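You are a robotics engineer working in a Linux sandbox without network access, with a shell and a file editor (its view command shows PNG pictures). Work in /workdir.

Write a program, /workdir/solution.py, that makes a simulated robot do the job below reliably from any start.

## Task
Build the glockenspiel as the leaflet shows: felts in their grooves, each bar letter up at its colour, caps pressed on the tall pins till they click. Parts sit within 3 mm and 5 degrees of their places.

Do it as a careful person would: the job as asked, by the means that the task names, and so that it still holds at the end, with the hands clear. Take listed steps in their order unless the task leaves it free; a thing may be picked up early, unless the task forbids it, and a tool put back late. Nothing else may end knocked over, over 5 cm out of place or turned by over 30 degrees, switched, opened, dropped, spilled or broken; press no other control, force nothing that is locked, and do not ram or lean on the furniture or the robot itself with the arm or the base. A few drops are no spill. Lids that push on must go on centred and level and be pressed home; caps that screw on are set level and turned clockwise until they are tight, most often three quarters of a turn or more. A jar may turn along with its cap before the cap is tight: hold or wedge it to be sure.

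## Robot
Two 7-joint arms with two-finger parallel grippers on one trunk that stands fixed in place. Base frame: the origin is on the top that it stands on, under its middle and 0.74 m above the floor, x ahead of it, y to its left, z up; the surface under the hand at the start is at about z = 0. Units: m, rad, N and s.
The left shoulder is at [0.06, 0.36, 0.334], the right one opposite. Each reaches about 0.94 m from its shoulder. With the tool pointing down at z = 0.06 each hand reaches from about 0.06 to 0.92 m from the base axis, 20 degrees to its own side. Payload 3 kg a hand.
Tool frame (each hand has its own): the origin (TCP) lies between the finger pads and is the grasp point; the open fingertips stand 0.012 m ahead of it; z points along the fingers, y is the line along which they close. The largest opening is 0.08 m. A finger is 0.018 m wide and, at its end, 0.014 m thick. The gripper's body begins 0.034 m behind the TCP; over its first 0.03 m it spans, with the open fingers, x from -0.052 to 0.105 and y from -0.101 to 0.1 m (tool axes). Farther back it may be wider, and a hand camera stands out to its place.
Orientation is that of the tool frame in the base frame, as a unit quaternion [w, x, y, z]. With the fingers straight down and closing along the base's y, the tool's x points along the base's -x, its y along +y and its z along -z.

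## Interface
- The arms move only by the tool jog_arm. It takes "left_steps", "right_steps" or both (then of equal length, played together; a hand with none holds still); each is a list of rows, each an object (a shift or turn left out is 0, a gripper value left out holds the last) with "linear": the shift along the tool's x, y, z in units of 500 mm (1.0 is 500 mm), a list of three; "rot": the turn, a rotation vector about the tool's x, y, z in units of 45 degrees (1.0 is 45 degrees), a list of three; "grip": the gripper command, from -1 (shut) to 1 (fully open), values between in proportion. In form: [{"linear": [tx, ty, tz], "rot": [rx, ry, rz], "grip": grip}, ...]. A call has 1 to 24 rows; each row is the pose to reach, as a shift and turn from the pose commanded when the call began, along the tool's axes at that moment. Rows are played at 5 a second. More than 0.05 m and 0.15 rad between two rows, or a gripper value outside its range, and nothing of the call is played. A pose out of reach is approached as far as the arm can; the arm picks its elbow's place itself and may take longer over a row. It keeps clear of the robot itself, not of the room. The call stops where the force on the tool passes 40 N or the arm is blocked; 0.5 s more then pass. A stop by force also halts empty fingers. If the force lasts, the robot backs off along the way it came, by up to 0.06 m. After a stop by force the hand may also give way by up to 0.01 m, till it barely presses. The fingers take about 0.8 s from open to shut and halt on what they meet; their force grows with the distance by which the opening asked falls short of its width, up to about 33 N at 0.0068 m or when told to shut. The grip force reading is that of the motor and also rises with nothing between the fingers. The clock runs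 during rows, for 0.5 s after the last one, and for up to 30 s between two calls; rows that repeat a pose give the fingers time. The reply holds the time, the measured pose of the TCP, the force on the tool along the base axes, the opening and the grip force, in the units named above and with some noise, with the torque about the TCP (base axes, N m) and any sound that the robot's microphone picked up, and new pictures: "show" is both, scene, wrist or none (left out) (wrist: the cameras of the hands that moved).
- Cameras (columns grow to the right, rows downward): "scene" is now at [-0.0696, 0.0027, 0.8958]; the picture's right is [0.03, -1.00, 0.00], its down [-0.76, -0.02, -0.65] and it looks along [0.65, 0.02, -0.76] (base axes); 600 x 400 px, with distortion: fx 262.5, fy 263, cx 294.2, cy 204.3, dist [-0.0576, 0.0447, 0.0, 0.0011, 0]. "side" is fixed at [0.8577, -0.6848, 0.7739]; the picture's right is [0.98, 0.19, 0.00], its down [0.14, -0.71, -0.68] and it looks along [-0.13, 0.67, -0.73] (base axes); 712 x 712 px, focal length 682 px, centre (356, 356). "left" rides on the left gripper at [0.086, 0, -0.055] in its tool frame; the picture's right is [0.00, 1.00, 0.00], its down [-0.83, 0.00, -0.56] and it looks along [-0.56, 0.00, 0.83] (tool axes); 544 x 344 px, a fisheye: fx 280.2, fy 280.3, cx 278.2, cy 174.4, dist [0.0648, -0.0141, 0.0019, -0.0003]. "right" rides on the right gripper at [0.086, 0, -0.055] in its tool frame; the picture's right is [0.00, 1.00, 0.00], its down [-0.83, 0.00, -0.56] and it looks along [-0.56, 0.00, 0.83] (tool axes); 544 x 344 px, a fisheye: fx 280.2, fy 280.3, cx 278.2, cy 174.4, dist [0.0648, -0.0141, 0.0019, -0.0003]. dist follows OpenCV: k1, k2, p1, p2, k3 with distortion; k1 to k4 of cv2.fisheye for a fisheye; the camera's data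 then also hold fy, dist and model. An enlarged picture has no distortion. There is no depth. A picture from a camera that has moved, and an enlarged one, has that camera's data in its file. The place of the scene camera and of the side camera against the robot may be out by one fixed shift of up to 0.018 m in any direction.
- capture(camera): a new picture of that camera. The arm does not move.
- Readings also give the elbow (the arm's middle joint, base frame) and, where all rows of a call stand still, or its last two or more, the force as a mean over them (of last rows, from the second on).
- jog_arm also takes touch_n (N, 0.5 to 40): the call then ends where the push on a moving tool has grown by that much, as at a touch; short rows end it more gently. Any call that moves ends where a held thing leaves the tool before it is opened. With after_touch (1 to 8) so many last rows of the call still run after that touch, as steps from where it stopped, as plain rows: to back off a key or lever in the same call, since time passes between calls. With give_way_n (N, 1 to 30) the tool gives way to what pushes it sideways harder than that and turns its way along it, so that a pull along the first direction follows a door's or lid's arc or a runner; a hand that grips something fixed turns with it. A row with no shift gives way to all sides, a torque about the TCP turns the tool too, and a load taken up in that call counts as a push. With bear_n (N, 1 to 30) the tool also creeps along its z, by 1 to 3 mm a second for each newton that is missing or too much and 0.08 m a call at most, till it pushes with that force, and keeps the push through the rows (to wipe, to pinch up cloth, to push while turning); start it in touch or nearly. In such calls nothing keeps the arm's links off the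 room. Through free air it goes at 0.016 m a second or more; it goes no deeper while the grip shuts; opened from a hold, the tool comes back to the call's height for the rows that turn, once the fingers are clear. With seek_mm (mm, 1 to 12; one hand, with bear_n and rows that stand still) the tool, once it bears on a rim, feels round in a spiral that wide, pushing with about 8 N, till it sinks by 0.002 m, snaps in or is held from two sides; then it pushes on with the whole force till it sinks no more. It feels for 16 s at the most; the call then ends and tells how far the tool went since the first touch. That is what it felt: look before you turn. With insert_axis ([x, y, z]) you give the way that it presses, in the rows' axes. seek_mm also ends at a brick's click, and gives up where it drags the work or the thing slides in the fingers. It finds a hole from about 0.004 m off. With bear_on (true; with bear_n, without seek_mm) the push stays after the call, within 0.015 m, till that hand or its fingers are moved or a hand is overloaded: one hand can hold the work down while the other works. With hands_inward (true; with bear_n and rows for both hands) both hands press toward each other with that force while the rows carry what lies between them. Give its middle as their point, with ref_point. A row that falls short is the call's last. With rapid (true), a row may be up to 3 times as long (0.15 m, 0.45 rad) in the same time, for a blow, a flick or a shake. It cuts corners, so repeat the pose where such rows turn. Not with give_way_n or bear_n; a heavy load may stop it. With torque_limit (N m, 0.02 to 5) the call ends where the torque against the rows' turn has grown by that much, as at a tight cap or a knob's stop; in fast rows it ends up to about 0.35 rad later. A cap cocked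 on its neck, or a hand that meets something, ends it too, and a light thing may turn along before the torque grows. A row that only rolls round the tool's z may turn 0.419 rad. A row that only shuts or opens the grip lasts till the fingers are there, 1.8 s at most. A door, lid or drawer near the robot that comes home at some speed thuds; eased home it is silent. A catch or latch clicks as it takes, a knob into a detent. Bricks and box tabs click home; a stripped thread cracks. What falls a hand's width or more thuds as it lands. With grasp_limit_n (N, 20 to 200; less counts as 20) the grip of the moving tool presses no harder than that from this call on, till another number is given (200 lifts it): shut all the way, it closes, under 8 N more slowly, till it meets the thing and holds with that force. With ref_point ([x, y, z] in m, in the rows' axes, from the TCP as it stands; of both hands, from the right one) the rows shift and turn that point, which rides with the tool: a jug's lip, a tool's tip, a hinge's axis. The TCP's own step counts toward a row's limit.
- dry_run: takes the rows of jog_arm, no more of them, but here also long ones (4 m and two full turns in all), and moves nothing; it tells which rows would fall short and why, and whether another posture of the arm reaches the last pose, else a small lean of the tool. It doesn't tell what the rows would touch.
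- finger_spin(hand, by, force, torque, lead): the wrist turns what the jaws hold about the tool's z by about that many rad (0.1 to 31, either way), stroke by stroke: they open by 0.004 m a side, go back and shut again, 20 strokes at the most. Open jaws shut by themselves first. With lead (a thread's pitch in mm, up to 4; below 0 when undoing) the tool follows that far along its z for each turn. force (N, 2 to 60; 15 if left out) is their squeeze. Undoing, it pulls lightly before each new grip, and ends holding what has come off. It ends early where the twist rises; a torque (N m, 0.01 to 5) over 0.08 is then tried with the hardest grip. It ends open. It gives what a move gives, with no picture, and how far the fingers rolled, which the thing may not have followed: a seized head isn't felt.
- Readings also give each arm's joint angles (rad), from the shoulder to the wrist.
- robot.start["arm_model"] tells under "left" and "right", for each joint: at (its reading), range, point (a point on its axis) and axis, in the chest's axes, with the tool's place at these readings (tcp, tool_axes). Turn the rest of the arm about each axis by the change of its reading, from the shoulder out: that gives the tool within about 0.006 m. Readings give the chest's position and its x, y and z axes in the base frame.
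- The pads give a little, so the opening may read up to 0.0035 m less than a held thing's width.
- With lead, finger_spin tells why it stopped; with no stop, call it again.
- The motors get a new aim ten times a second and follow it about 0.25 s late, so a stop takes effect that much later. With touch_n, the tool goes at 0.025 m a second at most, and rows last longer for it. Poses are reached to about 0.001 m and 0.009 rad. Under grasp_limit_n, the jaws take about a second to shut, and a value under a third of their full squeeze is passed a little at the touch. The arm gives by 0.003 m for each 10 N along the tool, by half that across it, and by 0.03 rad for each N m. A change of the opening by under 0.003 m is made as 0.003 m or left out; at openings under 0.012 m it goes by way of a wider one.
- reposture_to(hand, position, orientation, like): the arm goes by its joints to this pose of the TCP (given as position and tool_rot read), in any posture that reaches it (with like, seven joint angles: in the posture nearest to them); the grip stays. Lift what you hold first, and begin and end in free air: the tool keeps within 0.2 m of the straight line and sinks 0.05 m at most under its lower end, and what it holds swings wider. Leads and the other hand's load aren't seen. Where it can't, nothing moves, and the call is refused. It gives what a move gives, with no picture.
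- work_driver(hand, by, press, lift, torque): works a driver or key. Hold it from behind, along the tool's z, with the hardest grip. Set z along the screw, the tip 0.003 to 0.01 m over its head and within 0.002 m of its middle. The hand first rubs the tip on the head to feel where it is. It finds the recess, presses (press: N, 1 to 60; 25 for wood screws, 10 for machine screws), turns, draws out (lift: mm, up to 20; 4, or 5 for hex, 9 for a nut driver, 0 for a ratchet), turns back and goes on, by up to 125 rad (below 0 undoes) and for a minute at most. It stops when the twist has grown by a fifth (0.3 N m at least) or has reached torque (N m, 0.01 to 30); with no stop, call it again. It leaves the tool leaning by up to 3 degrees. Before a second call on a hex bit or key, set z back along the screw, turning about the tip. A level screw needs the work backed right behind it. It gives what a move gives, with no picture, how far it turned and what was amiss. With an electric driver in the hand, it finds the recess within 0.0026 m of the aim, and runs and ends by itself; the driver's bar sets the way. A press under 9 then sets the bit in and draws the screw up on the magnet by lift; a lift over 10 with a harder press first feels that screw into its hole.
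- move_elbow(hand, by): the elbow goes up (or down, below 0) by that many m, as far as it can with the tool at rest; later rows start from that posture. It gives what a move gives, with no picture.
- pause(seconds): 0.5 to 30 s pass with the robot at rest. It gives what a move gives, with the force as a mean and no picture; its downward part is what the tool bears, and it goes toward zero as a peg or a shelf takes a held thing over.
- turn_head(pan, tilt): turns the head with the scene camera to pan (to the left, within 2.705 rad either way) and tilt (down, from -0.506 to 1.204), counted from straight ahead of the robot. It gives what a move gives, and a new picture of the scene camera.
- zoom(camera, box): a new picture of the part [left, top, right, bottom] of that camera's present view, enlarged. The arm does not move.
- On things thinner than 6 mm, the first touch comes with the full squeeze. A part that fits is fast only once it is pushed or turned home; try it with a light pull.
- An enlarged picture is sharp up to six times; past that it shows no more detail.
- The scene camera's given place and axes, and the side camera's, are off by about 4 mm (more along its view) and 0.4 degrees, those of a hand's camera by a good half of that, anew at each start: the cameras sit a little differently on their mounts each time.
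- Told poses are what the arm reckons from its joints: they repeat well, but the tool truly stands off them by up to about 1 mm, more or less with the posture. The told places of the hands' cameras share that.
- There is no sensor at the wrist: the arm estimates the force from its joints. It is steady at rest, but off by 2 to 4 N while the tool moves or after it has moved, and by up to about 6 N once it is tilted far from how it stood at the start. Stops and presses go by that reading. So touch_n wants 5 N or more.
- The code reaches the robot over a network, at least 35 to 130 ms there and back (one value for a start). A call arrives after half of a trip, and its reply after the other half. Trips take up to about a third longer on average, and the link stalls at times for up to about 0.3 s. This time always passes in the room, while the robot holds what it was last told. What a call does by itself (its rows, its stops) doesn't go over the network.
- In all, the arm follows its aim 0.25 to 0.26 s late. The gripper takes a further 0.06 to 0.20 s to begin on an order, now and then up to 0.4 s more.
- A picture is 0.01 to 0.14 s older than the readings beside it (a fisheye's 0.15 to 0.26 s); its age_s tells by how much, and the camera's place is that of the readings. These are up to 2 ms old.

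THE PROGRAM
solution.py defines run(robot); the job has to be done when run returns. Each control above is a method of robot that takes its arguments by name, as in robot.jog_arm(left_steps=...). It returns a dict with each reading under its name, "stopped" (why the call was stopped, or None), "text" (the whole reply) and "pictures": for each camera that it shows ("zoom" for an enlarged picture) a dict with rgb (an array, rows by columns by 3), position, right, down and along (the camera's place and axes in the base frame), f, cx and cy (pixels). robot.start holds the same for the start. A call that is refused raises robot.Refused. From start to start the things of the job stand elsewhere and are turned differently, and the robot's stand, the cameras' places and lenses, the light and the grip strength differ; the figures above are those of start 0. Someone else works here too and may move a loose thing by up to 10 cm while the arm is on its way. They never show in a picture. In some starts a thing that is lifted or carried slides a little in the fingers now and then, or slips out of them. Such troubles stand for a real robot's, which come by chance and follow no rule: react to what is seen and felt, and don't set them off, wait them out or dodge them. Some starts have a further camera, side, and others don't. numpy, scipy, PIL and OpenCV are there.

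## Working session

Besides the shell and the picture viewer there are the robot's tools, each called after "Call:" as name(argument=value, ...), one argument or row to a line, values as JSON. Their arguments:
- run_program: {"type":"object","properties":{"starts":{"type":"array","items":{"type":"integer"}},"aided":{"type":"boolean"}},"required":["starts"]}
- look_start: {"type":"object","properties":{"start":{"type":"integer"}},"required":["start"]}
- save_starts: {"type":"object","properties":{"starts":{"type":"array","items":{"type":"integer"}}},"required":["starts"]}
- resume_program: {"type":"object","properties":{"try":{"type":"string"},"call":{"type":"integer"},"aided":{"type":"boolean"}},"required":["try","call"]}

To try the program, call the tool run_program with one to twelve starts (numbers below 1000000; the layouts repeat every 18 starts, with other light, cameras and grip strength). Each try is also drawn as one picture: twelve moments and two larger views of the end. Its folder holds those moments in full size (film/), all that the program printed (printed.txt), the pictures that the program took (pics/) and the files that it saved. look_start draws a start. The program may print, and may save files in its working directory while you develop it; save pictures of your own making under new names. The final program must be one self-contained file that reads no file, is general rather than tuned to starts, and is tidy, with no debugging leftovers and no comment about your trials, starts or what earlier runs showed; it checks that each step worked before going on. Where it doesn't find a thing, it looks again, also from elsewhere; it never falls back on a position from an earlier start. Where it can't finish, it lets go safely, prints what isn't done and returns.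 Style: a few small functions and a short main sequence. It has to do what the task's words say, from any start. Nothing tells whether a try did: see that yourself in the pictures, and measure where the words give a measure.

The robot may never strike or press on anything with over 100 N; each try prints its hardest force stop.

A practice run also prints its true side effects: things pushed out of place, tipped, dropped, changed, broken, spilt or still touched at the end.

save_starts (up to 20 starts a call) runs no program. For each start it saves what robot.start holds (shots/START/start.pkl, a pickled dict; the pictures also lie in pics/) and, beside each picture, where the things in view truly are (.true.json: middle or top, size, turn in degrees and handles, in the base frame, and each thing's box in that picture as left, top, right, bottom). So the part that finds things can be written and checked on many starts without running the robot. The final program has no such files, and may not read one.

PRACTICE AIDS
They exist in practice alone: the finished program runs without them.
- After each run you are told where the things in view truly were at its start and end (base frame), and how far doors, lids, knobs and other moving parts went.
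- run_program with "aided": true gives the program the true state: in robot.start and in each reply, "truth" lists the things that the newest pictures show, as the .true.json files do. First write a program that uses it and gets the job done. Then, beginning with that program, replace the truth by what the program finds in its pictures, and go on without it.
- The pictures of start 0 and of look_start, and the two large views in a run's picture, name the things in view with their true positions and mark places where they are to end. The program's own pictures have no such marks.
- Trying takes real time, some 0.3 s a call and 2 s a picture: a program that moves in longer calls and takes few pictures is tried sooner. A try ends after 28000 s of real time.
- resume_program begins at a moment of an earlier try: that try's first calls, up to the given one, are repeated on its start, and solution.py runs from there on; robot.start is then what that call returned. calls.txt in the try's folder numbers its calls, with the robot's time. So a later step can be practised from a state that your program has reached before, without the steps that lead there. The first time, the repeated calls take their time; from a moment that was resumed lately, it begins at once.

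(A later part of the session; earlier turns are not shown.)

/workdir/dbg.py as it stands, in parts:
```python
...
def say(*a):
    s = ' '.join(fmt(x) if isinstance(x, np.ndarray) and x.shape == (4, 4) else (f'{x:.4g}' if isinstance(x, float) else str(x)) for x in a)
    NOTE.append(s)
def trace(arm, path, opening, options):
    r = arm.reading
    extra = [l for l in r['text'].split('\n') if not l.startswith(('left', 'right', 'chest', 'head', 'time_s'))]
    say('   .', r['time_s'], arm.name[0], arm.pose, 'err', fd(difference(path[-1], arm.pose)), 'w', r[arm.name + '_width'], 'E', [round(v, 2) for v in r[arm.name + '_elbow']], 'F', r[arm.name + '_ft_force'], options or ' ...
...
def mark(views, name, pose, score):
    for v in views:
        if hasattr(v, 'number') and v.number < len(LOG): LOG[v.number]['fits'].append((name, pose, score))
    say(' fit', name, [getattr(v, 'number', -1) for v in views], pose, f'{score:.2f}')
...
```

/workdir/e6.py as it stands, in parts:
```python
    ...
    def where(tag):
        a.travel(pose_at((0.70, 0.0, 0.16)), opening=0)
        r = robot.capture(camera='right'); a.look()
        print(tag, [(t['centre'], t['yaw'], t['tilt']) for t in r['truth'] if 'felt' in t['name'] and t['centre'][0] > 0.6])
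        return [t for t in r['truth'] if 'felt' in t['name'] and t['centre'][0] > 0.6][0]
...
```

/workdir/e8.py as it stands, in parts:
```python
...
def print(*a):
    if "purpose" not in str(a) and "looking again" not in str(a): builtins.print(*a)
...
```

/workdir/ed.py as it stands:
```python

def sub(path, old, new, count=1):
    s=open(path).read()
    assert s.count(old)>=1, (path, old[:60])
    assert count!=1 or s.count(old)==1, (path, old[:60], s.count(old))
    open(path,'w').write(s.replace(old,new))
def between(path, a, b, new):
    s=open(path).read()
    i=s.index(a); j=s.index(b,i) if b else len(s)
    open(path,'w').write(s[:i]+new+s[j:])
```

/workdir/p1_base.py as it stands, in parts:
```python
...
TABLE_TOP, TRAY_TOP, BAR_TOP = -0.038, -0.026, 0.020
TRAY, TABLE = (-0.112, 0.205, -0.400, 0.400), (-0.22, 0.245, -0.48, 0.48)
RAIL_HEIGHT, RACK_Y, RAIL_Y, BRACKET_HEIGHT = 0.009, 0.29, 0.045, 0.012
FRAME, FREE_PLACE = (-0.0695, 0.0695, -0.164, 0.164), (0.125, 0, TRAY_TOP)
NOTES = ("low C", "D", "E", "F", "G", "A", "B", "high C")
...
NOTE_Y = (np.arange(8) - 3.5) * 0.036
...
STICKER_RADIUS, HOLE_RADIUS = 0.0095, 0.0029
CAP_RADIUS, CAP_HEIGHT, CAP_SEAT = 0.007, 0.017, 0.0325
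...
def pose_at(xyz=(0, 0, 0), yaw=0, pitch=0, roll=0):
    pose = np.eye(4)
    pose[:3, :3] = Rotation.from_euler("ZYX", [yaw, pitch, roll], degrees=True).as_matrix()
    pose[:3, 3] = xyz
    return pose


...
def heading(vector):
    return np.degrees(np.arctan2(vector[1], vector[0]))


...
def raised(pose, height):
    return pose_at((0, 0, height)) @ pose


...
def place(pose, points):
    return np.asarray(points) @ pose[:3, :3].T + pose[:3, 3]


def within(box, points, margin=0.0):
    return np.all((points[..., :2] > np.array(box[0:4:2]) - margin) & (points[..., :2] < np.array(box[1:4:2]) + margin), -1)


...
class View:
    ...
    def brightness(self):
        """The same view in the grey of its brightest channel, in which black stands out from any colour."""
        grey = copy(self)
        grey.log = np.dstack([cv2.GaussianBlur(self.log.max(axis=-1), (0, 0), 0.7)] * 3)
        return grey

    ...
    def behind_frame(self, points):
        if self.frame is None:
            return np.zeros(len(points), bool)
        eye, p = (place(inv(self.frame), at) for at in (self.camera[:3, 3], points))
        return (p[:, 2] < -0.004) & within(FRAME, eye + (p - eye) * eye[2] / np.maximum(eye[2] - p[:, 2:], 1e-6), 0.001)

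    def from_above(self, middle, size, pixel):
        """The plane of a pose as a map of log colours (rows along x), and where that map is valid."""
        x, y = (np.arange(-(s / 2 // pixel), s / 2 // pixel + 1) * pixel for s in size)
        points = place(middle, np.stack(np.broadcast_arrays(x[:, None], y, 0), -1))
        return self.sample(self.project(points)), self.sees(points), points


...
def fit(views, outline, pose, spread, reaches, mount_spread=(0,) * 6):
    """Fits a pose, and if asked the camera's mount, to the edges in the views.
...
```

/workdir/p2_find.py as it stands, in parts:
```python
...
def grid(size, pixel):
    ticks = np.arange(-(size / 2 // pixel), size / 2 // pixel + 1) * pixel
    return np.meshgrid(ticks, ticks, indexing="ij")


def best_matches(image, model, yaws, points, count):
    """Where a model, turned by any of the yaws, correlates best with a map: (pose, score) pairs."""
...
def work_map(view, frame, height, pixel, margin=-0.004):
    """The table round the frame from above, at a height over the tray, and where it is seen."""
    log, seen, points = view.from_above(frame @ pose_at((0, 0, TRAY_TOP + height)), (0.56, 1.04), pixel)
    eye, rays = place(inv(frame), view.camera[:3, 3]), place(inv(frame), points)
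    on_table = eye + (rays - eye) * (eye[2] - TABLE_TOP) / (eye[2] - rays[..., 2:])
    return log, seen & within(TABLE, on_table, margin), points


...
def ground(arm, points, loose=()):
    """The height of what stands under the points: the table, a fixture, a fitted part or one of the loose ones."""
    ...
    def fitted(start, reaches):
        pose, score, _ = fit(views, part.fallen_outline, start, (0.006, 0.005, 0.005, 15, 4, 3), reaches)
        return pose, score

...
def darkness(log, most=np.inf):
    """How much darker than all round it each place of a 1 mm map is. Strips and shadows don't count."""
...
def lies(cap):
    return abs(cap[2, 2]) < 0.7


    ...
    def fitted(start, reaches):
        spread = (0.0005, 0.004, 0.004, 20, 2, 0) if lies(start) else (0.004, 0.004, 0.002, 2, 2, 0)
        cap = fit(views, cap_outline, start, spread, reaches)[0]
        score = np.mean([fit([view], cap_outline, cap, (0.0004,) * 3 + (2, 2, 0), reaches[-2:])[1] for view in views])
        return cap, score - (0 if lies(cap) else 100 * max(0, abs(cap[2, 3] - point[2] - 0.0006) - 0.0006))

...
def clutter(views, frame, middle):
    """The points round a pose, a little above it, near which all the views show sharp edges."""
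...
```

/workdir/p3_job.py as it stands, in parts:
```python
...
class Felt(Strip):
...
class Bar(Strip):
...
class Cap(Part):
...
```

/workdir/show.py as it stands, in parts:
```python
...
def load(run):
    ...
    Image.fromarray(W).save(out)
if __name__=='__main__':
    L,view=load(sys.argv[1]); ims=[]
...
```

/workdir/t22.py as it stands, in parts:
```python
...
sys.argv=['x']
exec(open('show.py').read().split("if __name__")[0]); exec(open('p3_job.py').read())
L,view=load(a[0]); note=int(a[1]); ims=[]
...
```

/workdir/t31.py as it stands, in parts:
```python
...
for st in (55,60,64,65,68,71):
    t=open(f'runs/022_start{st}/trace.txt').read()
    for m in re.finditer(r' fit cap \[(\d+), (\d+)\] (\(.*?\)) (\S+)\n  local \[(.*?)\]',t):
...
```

View /workdir/tmp/m1.png

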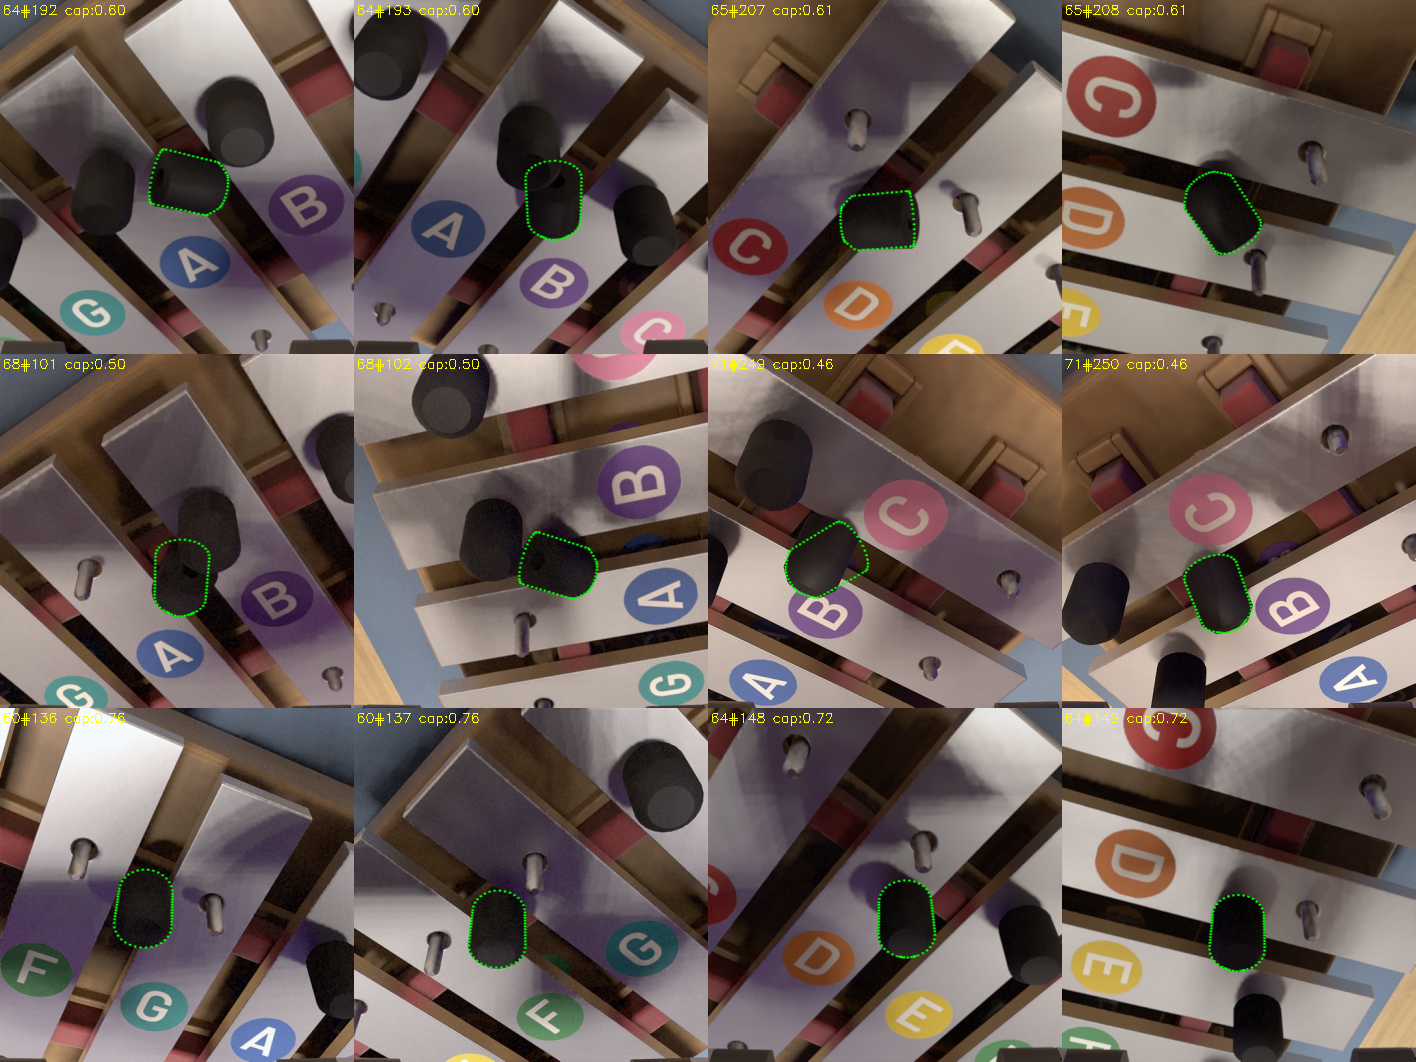

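```bash
cd /workdir && for f in p1_base p2_find p3_job; do cp $f.py old_${f}_v5.py; done && python3 tr.py 22_64 "cap of low C" | grep -v "^  pinpoint\|^  axis" | sed -n 1,60p | cut -c1-200
```

```text
the cap of low C
 fit cap [171, 172] (833.7 432.9 7.0 | 2.09 89.71 -177.08) 0.27
  local [190.3 472.9 -31.1]
 fit cap [174, 175] (702.3 -116.0 64.6 | -1.43 88.64 179.19) 0.37
  local [ 58.1 -75.   25.8]
 fit cap [176, 177] (703.7 -155.7 63.3 | -0.08 89.91 -179.06) 0.34
  local [  59.5 -114.7   24.6]
 fit cap [178, 179] (598.2 -131.6 68.4 | -0.00 0.28 179.60) 0.59
  local [-46.  -90.6  29.6]
 fit cap [181, 182] (680.3 73.8 63.7 | 0.24 89.25 -0.24) 0.34
  local [ 35.6 114.4  25.7]
 fit cap [183, 184] (642.5 72.4 63.4 | 179.25 89.56 0.21) 0.37
  local [ -2.2 113.1  25.4]
 fit cap [185, 186] (646.6 76.2 63.3 | -179.94 89.94 179.94) 0.38
  local [  1.9 116.9  25.3]
 fit cap [188, 189] (699.8 -114.9 63.3 | -1.65 89.79 -179.66) 0.31
  local [ 55.6 -74.   24.5]
 fit cap [190, 191] (618.0 -387.5 20.7 | -0.12 89.39 0.12) 0.31
  local [ -26.4 -346.5  -18. ]
 fit cap [192, 193] (618.9 28.8 63.8 | -139.29 85.59 -175.71) 0.60
  local [-25.2  69.8  25.1]
  plan (40.57, '(618.9 28.8 92.6 | 6.42 0.00 0.00)', (330, 0, np.float64(22.7), 874))
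MISSED the fingers shut to 0 mm
 fit cap [204, 205] (692.9 -148.0 46.5 | -0.16 89.94 0.16) 0.36
  local [  48.7 -107.     7.7]
 fit cap [206, 207] (618.9 28.7 63.8 | -139.12 85.63 -175.88) 0.62
  local [-25.2  69.7  25. ]
   . 1590 r (612.6 24.1 85.9 | -143.11 30.66 0.08) e[-20.73 -0.10 -8.81] w 0 E [0.33, -0.31, 0.51] F [1.8, 0.5, 2.6] {'touch_n': 9} !! stopped in row 8: TOUCH
 fit cap [208, 209] (606.3 12.3 68.0 | 0.00 0.76 -179.34) 0.51
  local [-37.8  53.3  29.2]
 fit cap [218, 219] (832.1 431.2 7.4 | 131.70 89.96 -43.49) 0.25
  local [188.6 471.2 -30.6]
 fit cap [221, 222] (702.9 -116.2 64.6 | -1.55 87.98 177.83) 0.37
  local [ 58.6 -75.3  25.8]
 fit cap [223, 224] (698.0 -151.5 63.7 | -179.39 88.49 -0.69) 0.34
  local [  53.8 -110.6   25. ]
 fit cap [225, 226] (697.7 -184.3 46.4 | -179.31 88.65 -1.42) 0.45
  local [  53.4 -143.4    7.7]
 fit cap [228, 229] (709.1 -2.6 63.4 | -6.44 89.81 -6.51) 0.40
  local [64.1 37.8 25.4]
 fit cap [230, 231] (611.0 85.0 67.2 | 0.01 0.42 -179.02) 0.58
  local [-33.6 125.7  29.2]
 fit cap [232, 233] (821.5 400.9 7.8 | 2.84 89.97 -178.09) 0.42
  local [177.9 440.9 -30.3]
 fit cap [235, 236] (698.1 -45.0 64.8 | -1.72 89.53 179.79) 0.35
  local [53.9 -4.1 26.1]
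 fit cap [237, 238] (694.0 -76.8 64.4 | 179.94 89.75 -179.94) 0.28
  local [ 49.8 -35.9  25.6]
 fit cap [239, 240] (688.2 -8.0 64.2 | -2.66 89.09 177.21) 0.36
  local [44.  32.9 25.5]
 fit cap [242, 243] (690.7 -2.0 64.0 | -179.58 89.86 179.58) 0.32
  local [45.7 38.5 26. ]
 fit cap [244, 245] (685.6 -2.6 63.9 | 179.18 89.44 -0.88) 0.34
  local [40.6 38.  25.8]
 fit cap [246, 247] (690.5 -39.8 63.2 | 179.71 89.45 0.11) 0.36
  local [45.4  0.7 25.2]
 fit cap [249, 250] (720.9 -181.2 18.7 | -88.84 89.27 -0.63) 0.30
  local [  76.6 -140.3  -20. ]
 fit cap [251, 252] (710.1 -44.6 64.9 | 179.97 89.01 1.25) 0.43
  local [65.9 -3.7 26.2]
```

```bash
cd /workdir && cat > t33.py <<'E'
from ed import *
between('p2_find.py','def darkness(','def lies(cap)','''def darkness(log, valid, most=np.inf, turns=np.arange(8) * np.pi / 8):
    """How much darker than all round it each place of a 1 mm map is. Strips and shadows don't count."""
    light = cv2.GaussianBlur(log.max(axis=-1), (0, 0), 1)
    x, y = grid(0.046, 0.001)
    strokes = [np.uint8((np.abs(x * np.sin(turn) - y * np.cos(turn)) < 0.0007) & (np.hypot(x, y) < 0.0225)) for turn in turns]
    around = np.min([cv2.morphologyEx(light, cv2.MORPH_CLOSE, stroke) for stroke in strokes], axis=0)
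    return cv2.GaussianBlur(np.minimum(around - light, most) * valid, (0, 0), 3.5)


def clear_of_caps(arm, view, points):
    """Which points are not in line with a fitted cap."""
    eye = view.camera[:3, 3]
    rays = (points - eye) / norm(points - eye, axis=-1, keepdims=True)
    return np.all([norm(np.cross(rays, place(arm.frame @ part.seat, (0, 0, z)) - eye), axis=-1) > 0.0085
                   for part in arm.fitted[10:] for z in (-0.006, 0, 0.006)], axis=0)


def spot_caps(arm, view):
    """Places of small dark things round the frame, each with how clearly it shows."""
    log, seen, points = work_map(view, arm.frame, CAP_RADIUS / 2, 0.001, margin=0.02)
    light = cv2.GaussianBlur(log.max(axis=-1), (0, 0), 2.5)
    dark = np.minimum(darkness(log, True), np.percentile(light[seen], 75) - light - 0.45) * seen
    for pose, match in best_matches(dark, np.ones((1, 1)), [0], points, 50):
        local = place(inv(arm.frame), pose[:3, 3])
        if match > 0.3 and within(TABLE, local, 0.01) and not view.behind_frame(pose[None, :3, 3])[0] and clear_of_caps(arm, view, pose[:3, 3]):
            mark([view], 'cap', pose, match) if match > 0.5 else 0  #D
            yield pose, match * 0.4 ** within(FRAME, local, 0.02)


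def spot_caps_on_frame(arm, view):
    """The same for places on the frame that are darker than the rest of their bar or gap."""
    log, seen, points = view.from_above(raised(arm.frame, BAR_TOP + 0.004), (0.2, 0.37), 0.001)
    x, y, _ = np.moveaxis(place(inv(arm.frame), points), -1, 0)
    plain = np.hypot(x[..., None], y[..., None] - NOTE_Y).min(axis=-1) > STICKER_RADIUS + 0.002
    dark = darkness(log, seen & plain & clear_of_caps(arm, view, points), 1, [0])
    for pose, match in best_matches(dark, np.ones((1, 1)), [0], points, 8):
        if match > 0.3 and within(FRAME, place(inv(arm.frame), pose[:3, 3])):
            mark([view], 'cap', pose, match)  #D
            yield pose, match


def pinpoint(arm, views, guess):
    """The point near the guess that is a dark spot in all the views and at a cap's height over the ground."""
    best = []
    for level in arm.frame[2, 3] + np.array([TABLE_TOP, TRAY_TOP, 0, BAR_TOP - 0.002]):
        maps = [view.from_above(pose_at((*guess[:2, 3], level + 0.0075)), (0.09, 0.09), 0.001) for view in views]
        points = maps[0][2]
        rests = cv2.dilate(np.uint8(np.abs(level - ground(arm, points)) < 0.003), np.ones((13, 13) if level > arm.frame[2, 3] else (7, 7)))
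        dark = np.min([darkness(log, seen & clear_of_caps(arm, view, points), 0.6) for view, (log, seen, _) in zip(views, maps)], axis=0) * rests
        dark -= 8 * norm(points - guess[:3, 3], axis=-1)
        best.append((dark.max(), points.reshape(-1, 3)[dark.argmax()]))
    say('  pinpoint', round(max(b[0] for b in best), 2))  #D
    return max(best, key=lambda pair: pair[0])[1]


''')
E
python3 t33.py; cat > t34.py <<'E'
exec(open('show.py').read().split("if __name__")[0]); exec(open('p3_job.py').read())
import re
class A: pass
def fake(st,L,n):
    t=open(f'runs/022_start{st}/trace.txt').read()
    k=t[:t.index(f'   view {n} ')].count('=====')-1
    a=A(); a.frame=L[n]['frame']
    a.fitted=([Felt(-1),Felt(1)]+[Bar(i) for i in range(8)]+[Cap(i) for i in reversed(range(8))])[:k]
    return a
if __name__=='__main__':
  sets={55:[101,121,141,157,158,147,148],60:[101,132,184,185],64:[123,216,217,194,141,152],65:[143,167,311,312,189,190],68:[100,138,263,264,155,181],71:[102,129,177,201,202,193,194]}
  for st,ns in sets.items():
    L,view=load(f'22_{st}')
    for n in ns:
        if L[n]['pic'].get('model')!='fisheye': continue
        v=view(n); a=fake(st,L,n)
        f=lambda sp:' '.join(f"({x*1000:.0f},{y*1000:.0f}){m:.2f}" for p,m in sp for x,y,_ in [place(inv(a.frame),p[:3,3])])
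        e=place(inv(a.frame),v.camera[:3,3])*1000
        print(st,n,f'eye {e[0]:.0f},{e[1]:.0f}',len(a.fitted)-10,'ON',f(list(spot_caps_on_frame(a,v))[:5]),'| ROUND',f([s for s in spot_caps(a,v) if within(FRAME,place(inv(a.frame),s[0][:3,3]),0.05)][:3]))
E
python3 t34.py
```

```text
55 101 eye -117,127 2 ON (-24,151)1.00 (45,-102)0.75 (44,-67)0.68 (-56,-68)0.66 (45,-33)0.64 | ROUND (-82,-125)0.19 (-76,-140)0.18 (-77,-87)0.13
55 121 eye -116,-84 3 ON (-29,-107)0.95 (-27,-73)0.94 (-20,153)0.71 (35,104)0.68 | ROUND (-76,143)0.25 (-73,-111)0.15 (-70,-155)0.14
55 141 eye -110,-186 4 ON (37,66)0.76 (-53,66)0.73 (-14,66)0.73 (43,-5)0.73 (-21,-113)0.71 | ROUND (-11,-198)0.87 (-75,143)0.27 (-1,196)0.48
55 157 eye -25,-48 5 ON (-20,144)0.91 (65,-107)0.77 (66,-72)0.74 (66,-37)0.69 (-21,-115)0.63 | ROUND (80,-118)0.34 (82,-76)0.26 (81,-35)0.24
55 158 eye -28,52 5 ON (-20,147)0.95 (-21,-114)0.82 (60,-69)0.68 (-63,-104)0.63 (61,-104)0.61 | ROUND (-75,-91)0.19
55 147 eye -7,-300 5 ON (68,-159)0.86 (55,-112)0.74 (-49,-77)0.67 (54,-77)0.66 (-20,-104)0.66 | ROUND (81,-132)0.26
55 148 eye -6,301 5 ON (45,78)0.77 (-12,78)0.75 (11,78)0.72 (-53,79)0.71 (44,113)0.69 | ROUND (52,175)0.13
60 101 eye -117,125 2 ON (-33,141)0.80 (-31,112)0.80 (43,-67)0.75 (42,-32)0.70 (-63,-102)0.67 | ROUND (-21,176)0.40 (-82,-125)0.18 (-77,-87)0.18
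60 132 eye -118,22 3 ON (-24,-0)0.94 (-22,36)0.72 (-36,156)0.62 (-38,37)0.62 | ROUND (-23,181)0.27 (-77,-126)0.23 (-75,-85)0.23
60 184 eye -26,-51 6 ON (66,-72)0.82 (64,-107)0.76 (67,-37)0.66 (-10,105)0.51 (-49,105)0.51 | ROUND (79,-117)0.34 (80,-75)0.28 (79,-35)0.17
60 185 eye -29,52 6 ON (62,-69)0.72 (54,-104)0.70 (69,81)0.70 (-67,-103)0.55 (-22,161)0.54 | ROUND (79,-90)0.32 (-21,180)0.24 (-3,180)0.21
64 123 eye -118,-57 4 ON (-28,-84)1.00 (-25,-39)0.89 (32,103)0.64 (-21,75)0.57 | ROUND (-74,142)0.21 (-73,-162)0.15 (-73,-115)0.15
64 216 eye -28,-50 7 ON (65,-108)0.75 (67,-72)0.72 (7,104)0.54 (35,104)0.53 (69,-39)0.50 | ROUND (81,-118)0.33 (82,-76)0.26 (80,-163)0.14
64 217 eye -25,50 7 ON (62,-70)0.64 (59,-106)0.63 (-32,67)0.50 (-61,-105)0.44 (59,-36)0.39 | ROUND 
64 194 eye -118,69 7 ON (-29,68)0.90 (-34,111)0.79 (44,-105)0.68 (-22,44)0.55 (-36,41)0.54 | ROUND (-77,-83)0.21 (-83,-122)0.18
64 141 eye -114,-190 5 ON (-30,-84)0.83 (-20,73)0.78 (43,29)0.74 (43,-6)0.69 (39,100)0.68 | ROUND (-11,-214)0.91 (-74,142)0.25 (-75,-97)0.18
64 152 eye -118,-145 6 ON (37,101)0.75 (-20,74)0.72 (38,30)0.70 (-36,-147)0.69 | ROUND (-29,-178)0.37 (-74,142)0.25 (-73,-103)0.16
65 143 eye -116,16 3 ON (-33,-10)0.96 (-38,157)0.86 (-45,157)0.86 (-21,35)0.74 (-39,35)0.59 | ROUND (-22,181)0.46 (-35,182)0.41 (-81,-121)0.23
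65 167 eye -118,-61 4 ON (-30,-100)0.98 (-23,-74)0.91 (-25,-41)0.84 (-34,3)0.79 (-27,-54)0.77 | ROUND (-36,186)0.83 (-17,185)0.74 (-75,141)0.20
65 311 eye -30,-50 5 ON (65,-106)0.76 (-23,149)0.76 (-33,152)0.72 (-34,6)0.70 (-34,-5)0.70 | ROUND (82,-117)0.37 (-23,185)0.89 (-37,186)0.87
65 312 eye -25,52 5 ON (-25,161)0.83 (57,-104)0.66 (-34,-6)0.65 (63,-69)0.64 (-33,5)0.58 | ROUND (-23,180)0.38 (80,-91)0.26
65 189 eye -26,-50 4 ON (67,-108)0.76 (-23,150)0.75 (-33,152)0.71 (-35,5)0.66 (68,-73)0.61 | ROUND (-23,185)0.87 (-37,186)0.87 (83,-118)0.34
65 190 eye -24,53 4 ON (-26,162)0.83 (57,-104)0.72 (-28,-112)0.69 (49,-69)0.65 (-34,-7)0.64 | ROUND (-19,178)0.37
68 100 eye -122,58 2 ON (-29,73)0.99 (-36,46)0.72 (-37,110)0.69 (45,-105)0.68 | ROUND (-76,-88)0.21 (-73,-51)0.18 (-82,-124)0.16
68 138 eye -118,-82 3 ON (-25,-98)1.00 (-24,-72)0.95 (-22,78)0.84 (-28,-126)0.81 (-41,-62)0.81 | ROUND (-75,143)0.27 (-74,-110)0.19 (-76,164)0.13
68 263 eye -25,-51 6 ON (-21,79)0.77 (65,-107)0.73 (8,105)0.69 (40,105)0.65 (-7,105)0.65 | ROUND (81,-117)0.31 (81,-76)0.22 (79,-35)0.18
68 264 eye -30,49 6 ON (-21,78)0.65 (61,-105)0.60 (63,-71)0.60 (-53,-104)0.59 | ROUND (80,-92)0.25 (-74,-90)0.14
68 155 eye -114,-172 4 ON (-23,-97)0.96 (-20,80)0.90 (36,66)0.74 (41,32)0.70 | ROUND (-18,-173)0.45 (-74,143)0.30 (-76,-139)0.19
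68 181 eye -117,-126 5 ON (-21,79)0.88 (-29,-109)0.87 (36,67)0.75 (33,103)0.72 | ROUND (-15,-175)0.44 (-75,143)0.28 (-73,-104)0.17
71 102 eye -116,120 2 ON (-16,111)0.94 (42,-68)0.73 (45,-103)0.67 (43,-33)0.59 (-65,-68)0.58 | ROUND (-35,174)0.36 (-83,-124)0.21 (-76,-141)0.21
71 129 eye -116,-4 3 ON (-21,-1)0.89 (-29,-33)0.89 (-30,-41)0.88 (-15,106)0.82 (-44,156)0.64 | ROUND (-31,185)0.69 (-80,-122)0.21 (-76,141)0.18
71 177 eye -117,-100 4 ON (-24,-108)0.90 (-31,-84)0.75 (-36,-142)0.72 (35,104)0.70 (-32,-41)0.69 | ROUND (-11,-177)0.35 (-32,191)0.55 (-75,143)0.21
71 201 eye -27,-49 5 ON (65,-107)0.71 (67,-72)0.71 (68,-38)0.64 (-31,152)0.60 (-10,106)0.59 | ROUND (82,-117)0.29 (83,-76)0.24 (-30,187)0.57
71 202 eye -25,51 5 ON (-32,-43)0.70 (-31,162)0.63 (57,-104)0.62 (69,74)0.61 (-11,103)0.58 | ROUND (-31,182)0.27 (80,-91)0.22
71 193 eye -5,-300 5 ON (-34,-33)0.73 (-46,-79)0.66 (57,-113)0.63 (56,-78)0.62 (52,-8)0.61 | ROUND (82,-131)0.22
71 194 eye -6,300 5 ON (-11,104)0.85 (48,114)0.78 (52,44)0.72 (56,9)0.68 (14,44)0.67 | ROUND (-32,185)0.67 (70,176)0.15 (52,176)0.13
```

```bash
cd /workdir && cat > t35.py <<'E'
exec(open('t34.py').read().split("if __name__")[0].replace('"if __name__"','"if __name__"') if 0 else '')
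exec(open('show.py').read().split("if __"+"name__")[0]); exec(open('p3_job.py').read())
class A: pass
def fake(st,L,n):
    t=open(f'runs/022_start{st}/trace.txt').read()
    k=t[:t.index(f'   view {n} ')].count('=====')-1
    a=A(); a.frame=L[n]['frame']
    a.fitted=([Felt(-1),Felt(1)]+[Bar(i) for i in range(8)]+[Cap(i) for i in reversed(range(8))])[:k]
    return a
E
cat > t36.py <<'E'
exec(open('t35.py').read().split('\n',1)[1])
import sys
K,C=float(sys.argv[1]),float(sys.argv[2])
def on(arm,view):
    log, seen, points = view.from_above(raised(arm.frame, BAR_TOP + 0.004), (0.2, 0.37), 0.001)
    x, y, _ = np.moveaxis(place(inv(arm.frame), points), -1, 0)
    plain = seen & (np.hypot(x[..., None], y[..., None] - NOTE_Y).min(axis=-1) > STICKER_RADIUS + 0.001) & clear_of_caps(arm, view, points)
    warmth = log[...,0]-log[...,2]
    light = log.max(-1)
    warmth = warmth - np.median(warmth[light>np.percentile(light,85)])
    light = np.where(plain, light + K*np.clip(warmth-C,0,0.4), 9)
    dark = darkness(np.float32(light[...,None]), plain, 1)
    return [(p,m) for p,m in best_matches(dark, np.ones((1, 1)), [0], points, 8) if within(FRAME, place(inv(arm.frame), p[:3, 3]))],dark
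sets={55:[101,121,157,158],60:[101,132,184,185],64:[123,216,217,194],65:[143,167,311,312,189,190],68:[100,138,263,264],71:[102,129,201,202]}
real={55:[(-21,-114),(-20,150)],60:[(-30,0)],64:[(-27,70),(-29,-83)],65:[(-34,0),(-29,-107)],68:[(-23,75),(-24,-97)],71:[(-11,107),(-32,-38)]}
ims=[]
for st,ns in sets.items():
    L,view=load(f'22_{st}')
    for n in ns:
        v=view(n); a=fake(st,L,n)
        f=lambda sp:' '.join(f"{'*' if min(np.hypot(x*1000-u,y*1000-w) for u,w in real[st])<13 else ''}({x*1000:.0f},{y*1000:.0f}){m:.2f}" for p,m in sp for x,y,_ in [place(inv(a.frame),p[:3,3])])
        e=place(inv(a.frame),v.camera[:3,3])*1000
        sp,dark=on(a,v)
        print(st,n,f'eye {e[0]:.0f},{e[1]:.0f}',f(sp[:5]))
E
python3 t36.py 3 0.1
```

```text
55 101 eye -117,127 *(-22,146)0.83 *(-26,158)0.73 (51,-103)0.55 (-23,-100)0.53 (52,-68)0.49
55 121 eye -116,-84 *(-20,-107)0.78 *(-19,153)0.66 (-26,-73)0.58 (-13,103)0.54 (-48,103)0.52
55 157 eye -25,-48 (66,-107)0.67 *(-19,149)0.66 (67,-71)0.63 *(-20,-109)0.58 (66,-37)0.51
55 158 eye -28,52 *(-20,-110)0.93 (66,-105)0.61 (65,-69)0.57 *(-20,155)0.41 (-51,-104)0.37
60 101 eye -117,125 (-45,132)0.70 (-17,133)0.67 (-39,115)0.59 (-33,140)0.58 (-32,103)0.57
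60 132 eye -118,22 *(-30,-0)0.75 (-36,157)0.54 (55,-106)0.47 (-19,157)0.39 (-48,-125)0.39
60 184 eye -26,-51 (66,-71)0.65 (65,-107)0.58 (65,-37)0.35 (-58,128)0.31 (-22,125)0.29
60 185 eye -29,52 (65,-69)0.63 (66,-105)0.59 (-68,-34)0.52 (-23,162)0.47 (-56,122)0.41
64 123 eye -118,-57 *(-27,-82)0.94 *(-21,71)0.87 (-25,-38)0.52 (-47,-2)0.34
64 216 eye -28,-50 *(-28,70)0.76 (67,-108)0.69 (67,-72)0.66 (67,-38)0.32 (3,35)0.29
64 217 eye -25,50 *(-31,69)0.88 (66,-106)0.61 (65,-70)0.57 (-67,-70)0.42 (-49,132)0.39
64 194 eye -118,69 *(-26,70)0.97 (-36,111)0.69 (-22,45)0.46 (-38,40)0.45 (-44,0)0.45
65 143 eye -116,16 (-47,158)0.81 *(-31,-8)0.80 (55,-106)0.40 (-48,-124)0.37
65 167 eye -118,-61 *(-34,-1)0.94 *(-30,-106)0.91 (-23,-73)0.76 (-47,151)0.65 (-47,102)0.45
65 311 eye -30,-50 *(-34,-1)0.89 (67,-72)0.62 (67,-106)0.59 (-35,153)0.57 (66,-37)0.47
65 312 eye -25,52 *(-34,0)0.89 (-68,-105)0.84 (-26,161)0.66 (67,-69)0.57 (67,-105)0.56
65 189 eye -26,-50 *(-34,-2)0.89 *(-29,-108)0.85 (68,-107)0.70 (69,-73)0.56 (-34,154)0.56
65 190 eye -24,53 *(-29,-108)0.93 *(-34,-1)0.84 (-69,-105)0.69 (-26,161)0.69 (66,-105)0.66
68 100 eye -122,58 *(-26,73)0.98 (-38,108)0.69 (54,-106)0.39 *(-24,-102)0.32
68 138 eye -118,-82 *(-19,75)0.96 *(-24,-100)0.94 (-24,-73)0.78 (-47,103)0.57 (-12,103)0.51
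68 263 eye -25,-51 *(-20,76)0.85 (67,-107)0.65 (67,-72)0.60 (8,105)0.55 (-8,104)0.51
68 264 eye -30,49 *(-19,73)0.85 (-69,-70)0.67 (67,-106)0.63 (66,-71)0.54 (-49,132)0.43
71 102 eye -116,120 *(-14,107)0.98 (-22,-101)0.53 (-65,-102)0.42 (53,-105)0.41 (-48,-123)0.39
71 129 eye -116,-4 *(-12,106)0.95 (-44,157)0.59 *(-30,-31)0.51 (-45,70)0.34
71 201 eye -27,-49 (67,-106)0.65 *(-31,-36)0.63 (68,-72)0.58 *(-11,108)0.55 (-31,153)0.45
71 202 eye -25,51 *(-10,107)0.67 (-67,-105)0.66 *(-31,-36)0.63 (68,-105)0.60 (-50,131)0.59
```

```bash
cd /workdir && cat > t33.py <<'E'
from ed import *
between('p2_find.py','def darkness(','def clutter(','''def darkness(light, valid=True, most=np.inf):
    """How much darker than all round it each place of a 1 mm map is. Strips and shadows don't count."""
    light = cv2.GaussianBlur(np.where(valid, light, light.max()), (0, 0), 1)
    x, y = grid(0.046, 0.001)
    strokes = [np.uint8((np.abs(x * np.sin(turn) - y * np.cos(turn)) < 0.0007) & (np.hypot(x, y) < 0.0225))
               for turn in np.arange(8) * np.pi / 8]
    around = np.min([cv2.morphologyEx(light, cv2.MORPH_CLOSE, stroke) for stroke in strokes], axis=0)
    return cv2.GaussianBlur(np.minimum(around - light, most), (0, 0), 3.5)


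def clear_of_caps(arm, view, points):
    """Which points are not in line with a fitted cap."""
    eye = view.camera[:3, 3]
    rays = (points - eye) / norm(points - eye, axis=-1, keepdims=True)
    return np.all([norm(np.cross(rays, place(arm.frame @ part.seat, (0, 0, z)) - eye), axis=-1) > 0.0085
                   for part in arm.fitted if part.size[2] == CAP_HEIGHT for z in (-0.006, 0, 0.006)], axis=0)


def spot_caps(arm, view):
    """Places of small dark things round the frame, each with how clearly it shows."""
    log, seen, points = work_map(view, arm.frame, CAP_RADIUS / 2, 0.001, margin=0.02)
    light = log.max(axis=-1)
    dim = np.percentile(light[seen], 75) - cv2.GaussianBlur(light, (0, 0), 2.5) - 0.45
    for pose, match in best_matches(np.minimum(darkness(light), dim) * seen, np.ones((1, 1)), [0], points, 50):
        local = place(inv(arm.frame), pose[:3, 3])
        in_sight = clear_of_caps(arm, view, pose[:3, 3]) and not view.behind_frame(pose[None, :3, 3])[0]
        if match > 0.3 and in_sight and within(TABLE, local, 0.01) and not within(FRAME, local):
            mark([view], 'cap', pose, match) if match > 0.5 else 0  #D
            yield pose, match * 0.4 ** within(CORNERS, np.abs(local))


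def spot_caps_on_frame(arm, view):
    """The same on the frame. The warm colours of the gaps count as light, and the bars' ends often mirror the hand."""
    log, seen, points = view.from_above(raised(arm.frame, BAR_TOP + 0.004), (0.2, 0.37), 0.001)
    local, light, warmth = place(inv(arm.frame), points), log.max(axis=-1), log[..., 0] - log[..., 2]
    light += 3 * np.clip(warmth - np.median(warmth[light >= np.percentile(light, 85)]) - 0.1, 0, 0.4)
    plain = np.hypot(local[..., :1], local[..., 1:2] - NOTE_Y).min(axis=-1) > STICKER_RADIUS + 0.001
    dark = darkness(light, seen & plain & clear_of_caps(arm, view, points), 1) * 0.6 ** (np.abs(local[..., 0]) > 0.052)
    for pose, match in best_matches(dark, np.ones((1, 1)), [0], points, 8):
        if match > 0.35 and within(FRAME, place(inv(arm.frame), pose[:3, 3])):
            mark([view], 'cap', pose, match)  #D
            yield pose, match


def pinpoint(arm, views, guess):
    """The point near the guess that is a dark spot in all the views and at a cap's height over the ground."""
    best = []
    for level, spread in ((TABLE_TOP, 7), (TRAY_TOP, 7), (0, 7), (BAR_TOP - 0.002, 13)):
        level += arm.frame[2, 3]
        maps = [view.from_above(pose_at((*guess[:2, 3], level + 0.0075)), (0.09, 0.09), 0.001) for view in views]
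        points = maps[0][2]
        rests = cv2.dilate(np.uint8(np.abs(level - ground(arm, points)) < 0.003), np.ones((spread, spread)))
        dark = np.min([darkness(log.max(axis=-1), clear_of_caps(arm, view, points), 0.6) * seen
                       for view, (log, seen, _) in zip(views, maps)], axis=0)
        dark = dark * rests - 8 * norm(points - guess[:3, 3], axis=-1)
        best.append((dark.max(), points.reshape(-1, 3)[dark.argmax()]))
    say('  pinpoint', round(max(b[0] for b in best), 2))  #D
    return max(best, key=lambda pair: pair[0])[1]


def lies(cap):
    return abs(cap[2, 2]) < 0.7


def fit_cap(views, point, level):
    """The pose and score of the cap near a point. On level ground, only its height tells which end of a standing one is up."""
    def fitted(start, reaches):
        spread = (0.004,) * 3 + (20, 20, 0) if not level else (0.0005, 0.004, 0.004, 20, 2, 0) if lies(start) else (0.004, 0.004, 0.002, 2, 2, 0)
        cap = fit(views, cap_outline, start, spread, reaches)[0]
        score = np.mean([fit([view], cap_outline, cap, (0.0004,) * 3 + (2, 2, 0), reaches[-2:])[1] for view in views])
        return cap, score - (level and not lies(cap)) * 100 * max(0, abs(cap[2, 3] - point[2] - 0.0006) - 0.0006)

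    fits = [fitted(pose_at(point + (x, y, 0), yaw, pitch), (0.004, 0.003, 0.002, 0.001, 0.0005))
            for x, y in ((0, 0), (0.005, 0), (-0.005, 0), (0, 0.005), (0, -0.005))
            for yaw, pitch in ((0, 0), (0, 90), (45, 90), (90, 90), (135, 90))]
    fits += [fitted(cap @ pose_at(roll=180), (0.002, 0.002, 0.001, 0.0005)) for cap, _ in fits]
    cap, score = max(fits, key=lambda pair: pair[1])
    say('  axis', round(heading(cap[:3, 2])), round(cap[2, 2], 2), 'next', round(max([0] + [s for p, s in fits if p[:3, 2] @ cap[:3, 2] < 0.7]), 2))  #D
    return cap, score


''')
E
python3 t33.py; sed -i 's/^FRAME, FREE_PLACE = (-0.0695, 0.0695, -0.164, 0.164), (0.125, 0, TRAY_TOP)$/FRAME, CORNERS, FREE_PLACE = (-0.0695, 0.0695, -0.164, 0.164), (0.04, 0.09, 0, 0.184), (0.125, 0, TRAY_TOP)/' p1_base.py; grep -n CORNERS p1_base.py
cat > t37.py <<'E'
exec(open('t35.py').read().split('\n',1)[1])
import re,sys,time
for st in map(int,sys.argv[1:]):
    L,view=load(f'22_{st}')
    t=open(f'runs/022_start{st}/trace.txt').read()
    for m in re.finditer(r' fit cap \[(\d+), (\d+)\] (\(.*?\)) (\S+)\n  local \[(.*?)\]',t):
        x,y,z=map(float,m[5].split())
        if abs(x)<75 and abs(y)<165 and float(m[4])>0.39:
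            n=int(m[1]); vs=[view(n),view(n+1)]; a=fake(st,L,n)
            guess=pose_at(place(vs[0].hand,(0,0,-0.06)))
            p=pinpoint(a,vs,guess)
            cap,s=fit_cap([v.brightness() for v in vs],p,False)
            print(st,n,'old',m[4],(x,y,z),'new',f'{s:.2f}',np.round(place(inv(a.frame),cap[:3,3])*1000,1),'axis',np.round(a.frame[:3,:3].T@cap[:3,2],2),flush=True)
E
(python3 t37.py 55 60 64 > tmp/a.txt &) ; python3 t37.py 65 68 71 > tmp/b.txt; sleep 15; cat tmp/a.txt tmp/b.txt
```

```text
23:FRAME, CORNERS, FREE_PLACE = (-0.0695, 0.0695, -0.164, 0.164), (0.04, 0.09, 0, 0.184), (0.125, 0, TRAY_TOP)
55 112 old 0.43 (49.9, 75.2, 25.7) new 0.39 [38.  75.4 26.1] axis [0.07 0.39 0.92]
55 151 old 0.57 (-36.6, 89.9, 29.2) new 0.38 [-56.6  75.8  22.3] axis [0.19 0.38 0.9 ]
55 192 old 0.47 (72.2, -148.0, -19.5) new 0.57 [  74.6 -148.7  -22.7] axis [-0.01  1.    0.  ]
55 194 old 0.45 (71.0, -139.1, -19.0) new 0.49 [  72.8 -140.7  -15.3] axis [-0.91  0.08  0.4 ]
55 203 old 0.41 (32.8, 142.2, 7.6) new 0.43 [ 33.6 143.6   9.7] axis [-0.97 -0.12 -0.22]
55 208 old 0.53 (-38.6, 53.7, 29.0) new 0.45 [-13.1  71.9  18.5] axis [-1.   -0.01 -0.04]
60 136 old 0.76 (-36.5, 0.3, 25.3) new 0.80 [-36.5   0.3  27.9] axis [ 0.03 -0.01  1.  ]
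60 178 old 0.48 (47.5, 38.8, 26.3) new 0.47 [47.9 39.3 27.4] axis [0.99 0.03 0.14]
60 191 old 0.58 (-44.5, -53.4, 29.3) new 0.40 [-61.4 -38.6  27.3] axis [-1.    0.03 -0.09]
60 196 old 0.57 (-36.2, 90.5, 29.3) new 0.37 [-56.1  77.   20.8] axis [-0.13 -0.37 -0.92]
60 198 old 0.58 (-38.1, 54.7, 29.2) new 0.41 [-58.5  40.9  28.2] axis [-1.    0.02  0.05]
60 205 old 0.43 (46.2, -1.3, 25.4) new 0.40 [45.9 -1.4 25.5] axis [-1.   -0.    0.01]
60 210 old 0.41 (44.9, 2.4, 25.0) new 0.39 [46.   2.2 24.1] axis [ 1.   -0.01 -0.04]
60 212 old 0.45 (47.5, 39.3, 26.3) new 0.48 [48.4 39.5 26.8] axis [0.97 0.08 0.21]
60 214 old 0.41 (50.6, -68.9, 24.8) new 0.43 [ 47.  -71.3  26.1] axis [-0.96 -0.02 -0.27]
60 219 old 0.44 (59.6, -136.5, 7.7) new 0.49 [  60.7 -139.4    9.6] axis [ 0.1   0.49 -0.86]
60 221 old 0.48 (59.7, -67.6, 6.3) new 0.40 [ 58.2 -74.8  20.6] axis [-0.99  0.07 -0.14]
60 226 old 0.42 (65.1, 39.1, 26.0) new 0.42 [64.7 39.5 27.8] axis [-1.   -0.01 -0.04]
60 228 old 0.41 (54.7, 77.1, 25.2) new 0.39 [57.8 77.8 27.6] axis [0.98 0.06 0.18]
60 237 old 0.41 (63.5, -74.4, 26.0) new 0.40 [ 63.7 -74.5  26.3] axis [-1.   -0.    0.02]
64 148 old 0.72 (-29.2, -82.2, 27.4) new 0.79 [-29.2 -82.3  24.8] axis [-0.01 -0.02 -1.  ]
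64 178 old 0.59 (-46.0, -90.6, 29.6) new 0.38 [-67.1 -70.9  21.3] axis [-1.    0.05 -0.08]
64 192 old 0.60 (-25.2, 69.8, 25.1) new 0.69 [-25.   69.9  25. ] axis [ 0.82  0.54 -0.19]
64 206 old 0.62 (-25.2, 69.7, 25.0) new 0.66 [-25.1  69.8  24.9] axis [ 0.82  0.54 -0.19]
64 208 old 0.51 (-37.8, 53.3, 29.2) new 0.58 [-31.   70.3  23.7] axis [ 0.85  0.42 -0.32]
64 225 old 0.45 (53.4, -143.4, 7.7) new 0.45 [  53.3 -144.4    9.1] axis [-1.   -0.02  0.03]
64 228 old 0.40 (64.1, 37.8, 25.4) new 0.42 [64.  37.7 24.8] axis [1.   0.01 0.01]
64 230 old 0.58 (-33.6, 125.7, 29.2) new 0.35 [-52.5 109.5  17.3] axis [ 1.   -0.02  0.02]
64 251 old 0.43 (65.9, -3.7, 26.2) new 0.44 [65.9 -2.9 25.4] axis [-1.    0.01  0.02]
64 256 old 0.42 (23.9, 139.6, 7.8) new 0.42 [ 24.1 140.5   9.6] axis [-0.86 -0.24 -0.46]
64 258 old 0.43 (34.3, 139.3, 7.7) new 0.41 [ 32.8 138.8   7. ] axis [ 0.03 -0.49 -0.87]
65 144 old 0.58 (-34.9, 126.4, 28.4) new 0.38 [-35.3 143.2   7.3] axis [-1.   -0.02 -0.02]
65 207 old 0.61 (-29.6, -107.6, 25.0) new 0.78 [ -29.7 -107.5   24.9] axis [ 0.77 -0.57 -0.28]
65 293 old 0.57 (-35.4, 90.5, 29.6) new 0.35 [-55.7  73.9  19.2] axis [0.21 0.38 0.9 ]
65 298 old 0.49 (-70.5, -111.7, -18.9) new 0.48 [ -72.2 -104.9  -24.9] axis [-0.99 -0.04  0.12]
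65 325 old 0.41 (61.1, -135.7, 7.6) new 0.49 [  55.8 -136.     3.6] axis [ 0.13 -0.48  0.87]
65 335 old 0.44 (-71.7, -111.1, -18.7) new 0.47 [ -71.9 -110.9  -19.1] axis [ 1.    0.02 -0.02]
65 348 old 0.42 (-19.5, 85.7, 26.2) new 0.72 [-22.7  89.3  32.5] axis [-0.02  0.01 -1.  ]
65 362 old 0.41 (-2.0, 40.6, 26.4) new 0.84 [ 0.7 44.5 32.9] axis [ 0.   -0.01 -1.  ]
68 101 old 0.50 (-23.7, 73.7, 24.1) new 0.64 [-23.2  73.8  24.4] axis [ 0.6  -0.7  -0.39]
68 103 old 0.56 (-23.4, 73.9, 24.3) new 0.75 [-23.   73.7  24.8] axis [ 0.58 -0.7  -0.41]
68 105 old 0.52 (-24.1, 73.2, 24.1) new 0.68 [-23.   73.7  24.8] axis [ 0.58 -0.68 -0.45]
68 177 old 0.84 (-24.0, -97.3, 27.4) new 0.91 [-24.  -97.3  27.4] axis [0.01 0.03 1.  ]
68 196 old 0.41 (51.6, 75.2, 25.3) new 0.42 [50.3 76.9 24.1] axis [0.04 0.34 0.94]
68 233 old 0.41 (50.6, -141.8, 7.0) new 0.49 [  51.5 -142.9   14.2] axis [ 0.43 -0.59  0.68]
68 249 old 0.40 (50.6, -141.7, 6.8) new 0.40 [  47.7 -139.2    8.1] axis [-0.42  0.47 -0.78]
68 275 old 0.56 (-43.8, -54.4, 29.6) new 0.40 [-61.1 -36.4  21.6] axis [-1.    0.02 -0.05]
68 282 old 0.41 (57.6, 2.7, 24.8) new 0.48 [60.9  0.7 21.6] axis [-1.   -0.01 -0.05]
68 294 old 0.41 (58.9, -34.8, 25.2) new 0.41 [ 47.1 -37.2  21.5] axis [-1.   -0.   -0.04]
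68 301 old 0.41 (62.3, -40.0, 26.2) new 0.41 [ 62.  -40.1  26.5] axis [ 1.   -0.03  0.05]
68 305 old 0.44 (64.8, -2.3, 24.3) new 0.52 [64.7 -0.5 21.6] axis [-1.   -0.01  0.04]
68 312 old 0.44 (24.1, 140.3, 8.6) new 0.41 [ 34.2 138.6   6.3] axis [ 0.14 -0.46 -0.88]
68 319 old 0.45 (50.5, -140.3, 7.8) new 0.43 [  48.9 -139.     4. ] axis [ 1.    0.05 -0.07]
71 215 old 0.43 (64.3, 40.4, 25.8) new 0.42 [64.3 40.5 26. ] axis [ 1.   -0.01 -0.07]
71 219 old 0.53 (-37.7, 54.6, 29.7) new 0.37 [-58.3  39.   19.3] axis [-1.    0.01  0.04]
71 236 old 0.46 (73.1, -146.5, -20.0) new 0.47 [  77.3 -149.4  -20.9] axis [ 0.1  -0.99  0.11]
71 242 old 0.49 (65.6, -2.3, 24.8) new 0.47 [65.5 -0.6 22.4] axis [ 1.    0.04 -0.08]
71 249 old 0.46 (-10.4, 107.2, 25.1) new 0.80 [-11.3 106.3  23.3] axis [ 0.01 -0.6   0.8 ]
71 251 old 0.50 (-11.0, 107.2, 25.2) new 0.52 [-10.9 107.7  26.3] axis [-0.14 -0.97 -0.18]
71 253 old 0.51 (-11.4, 107.2, 24.9) new 0.55 [-11.4 107.1  24.8] axis [ 0.2  -0.97 -0.16]
71 257 old 0.40 (66.5, 2.5, 25.0) new 0.43 [61.7  0.3 20.8] axis [-1.    0.02 -0.09]
71 262 old 0.61 (-37.4, 54.4, 29.1) new 0.36 [-43.9  74.4  19.4] axis [ 1.   -0.    0.01]
```

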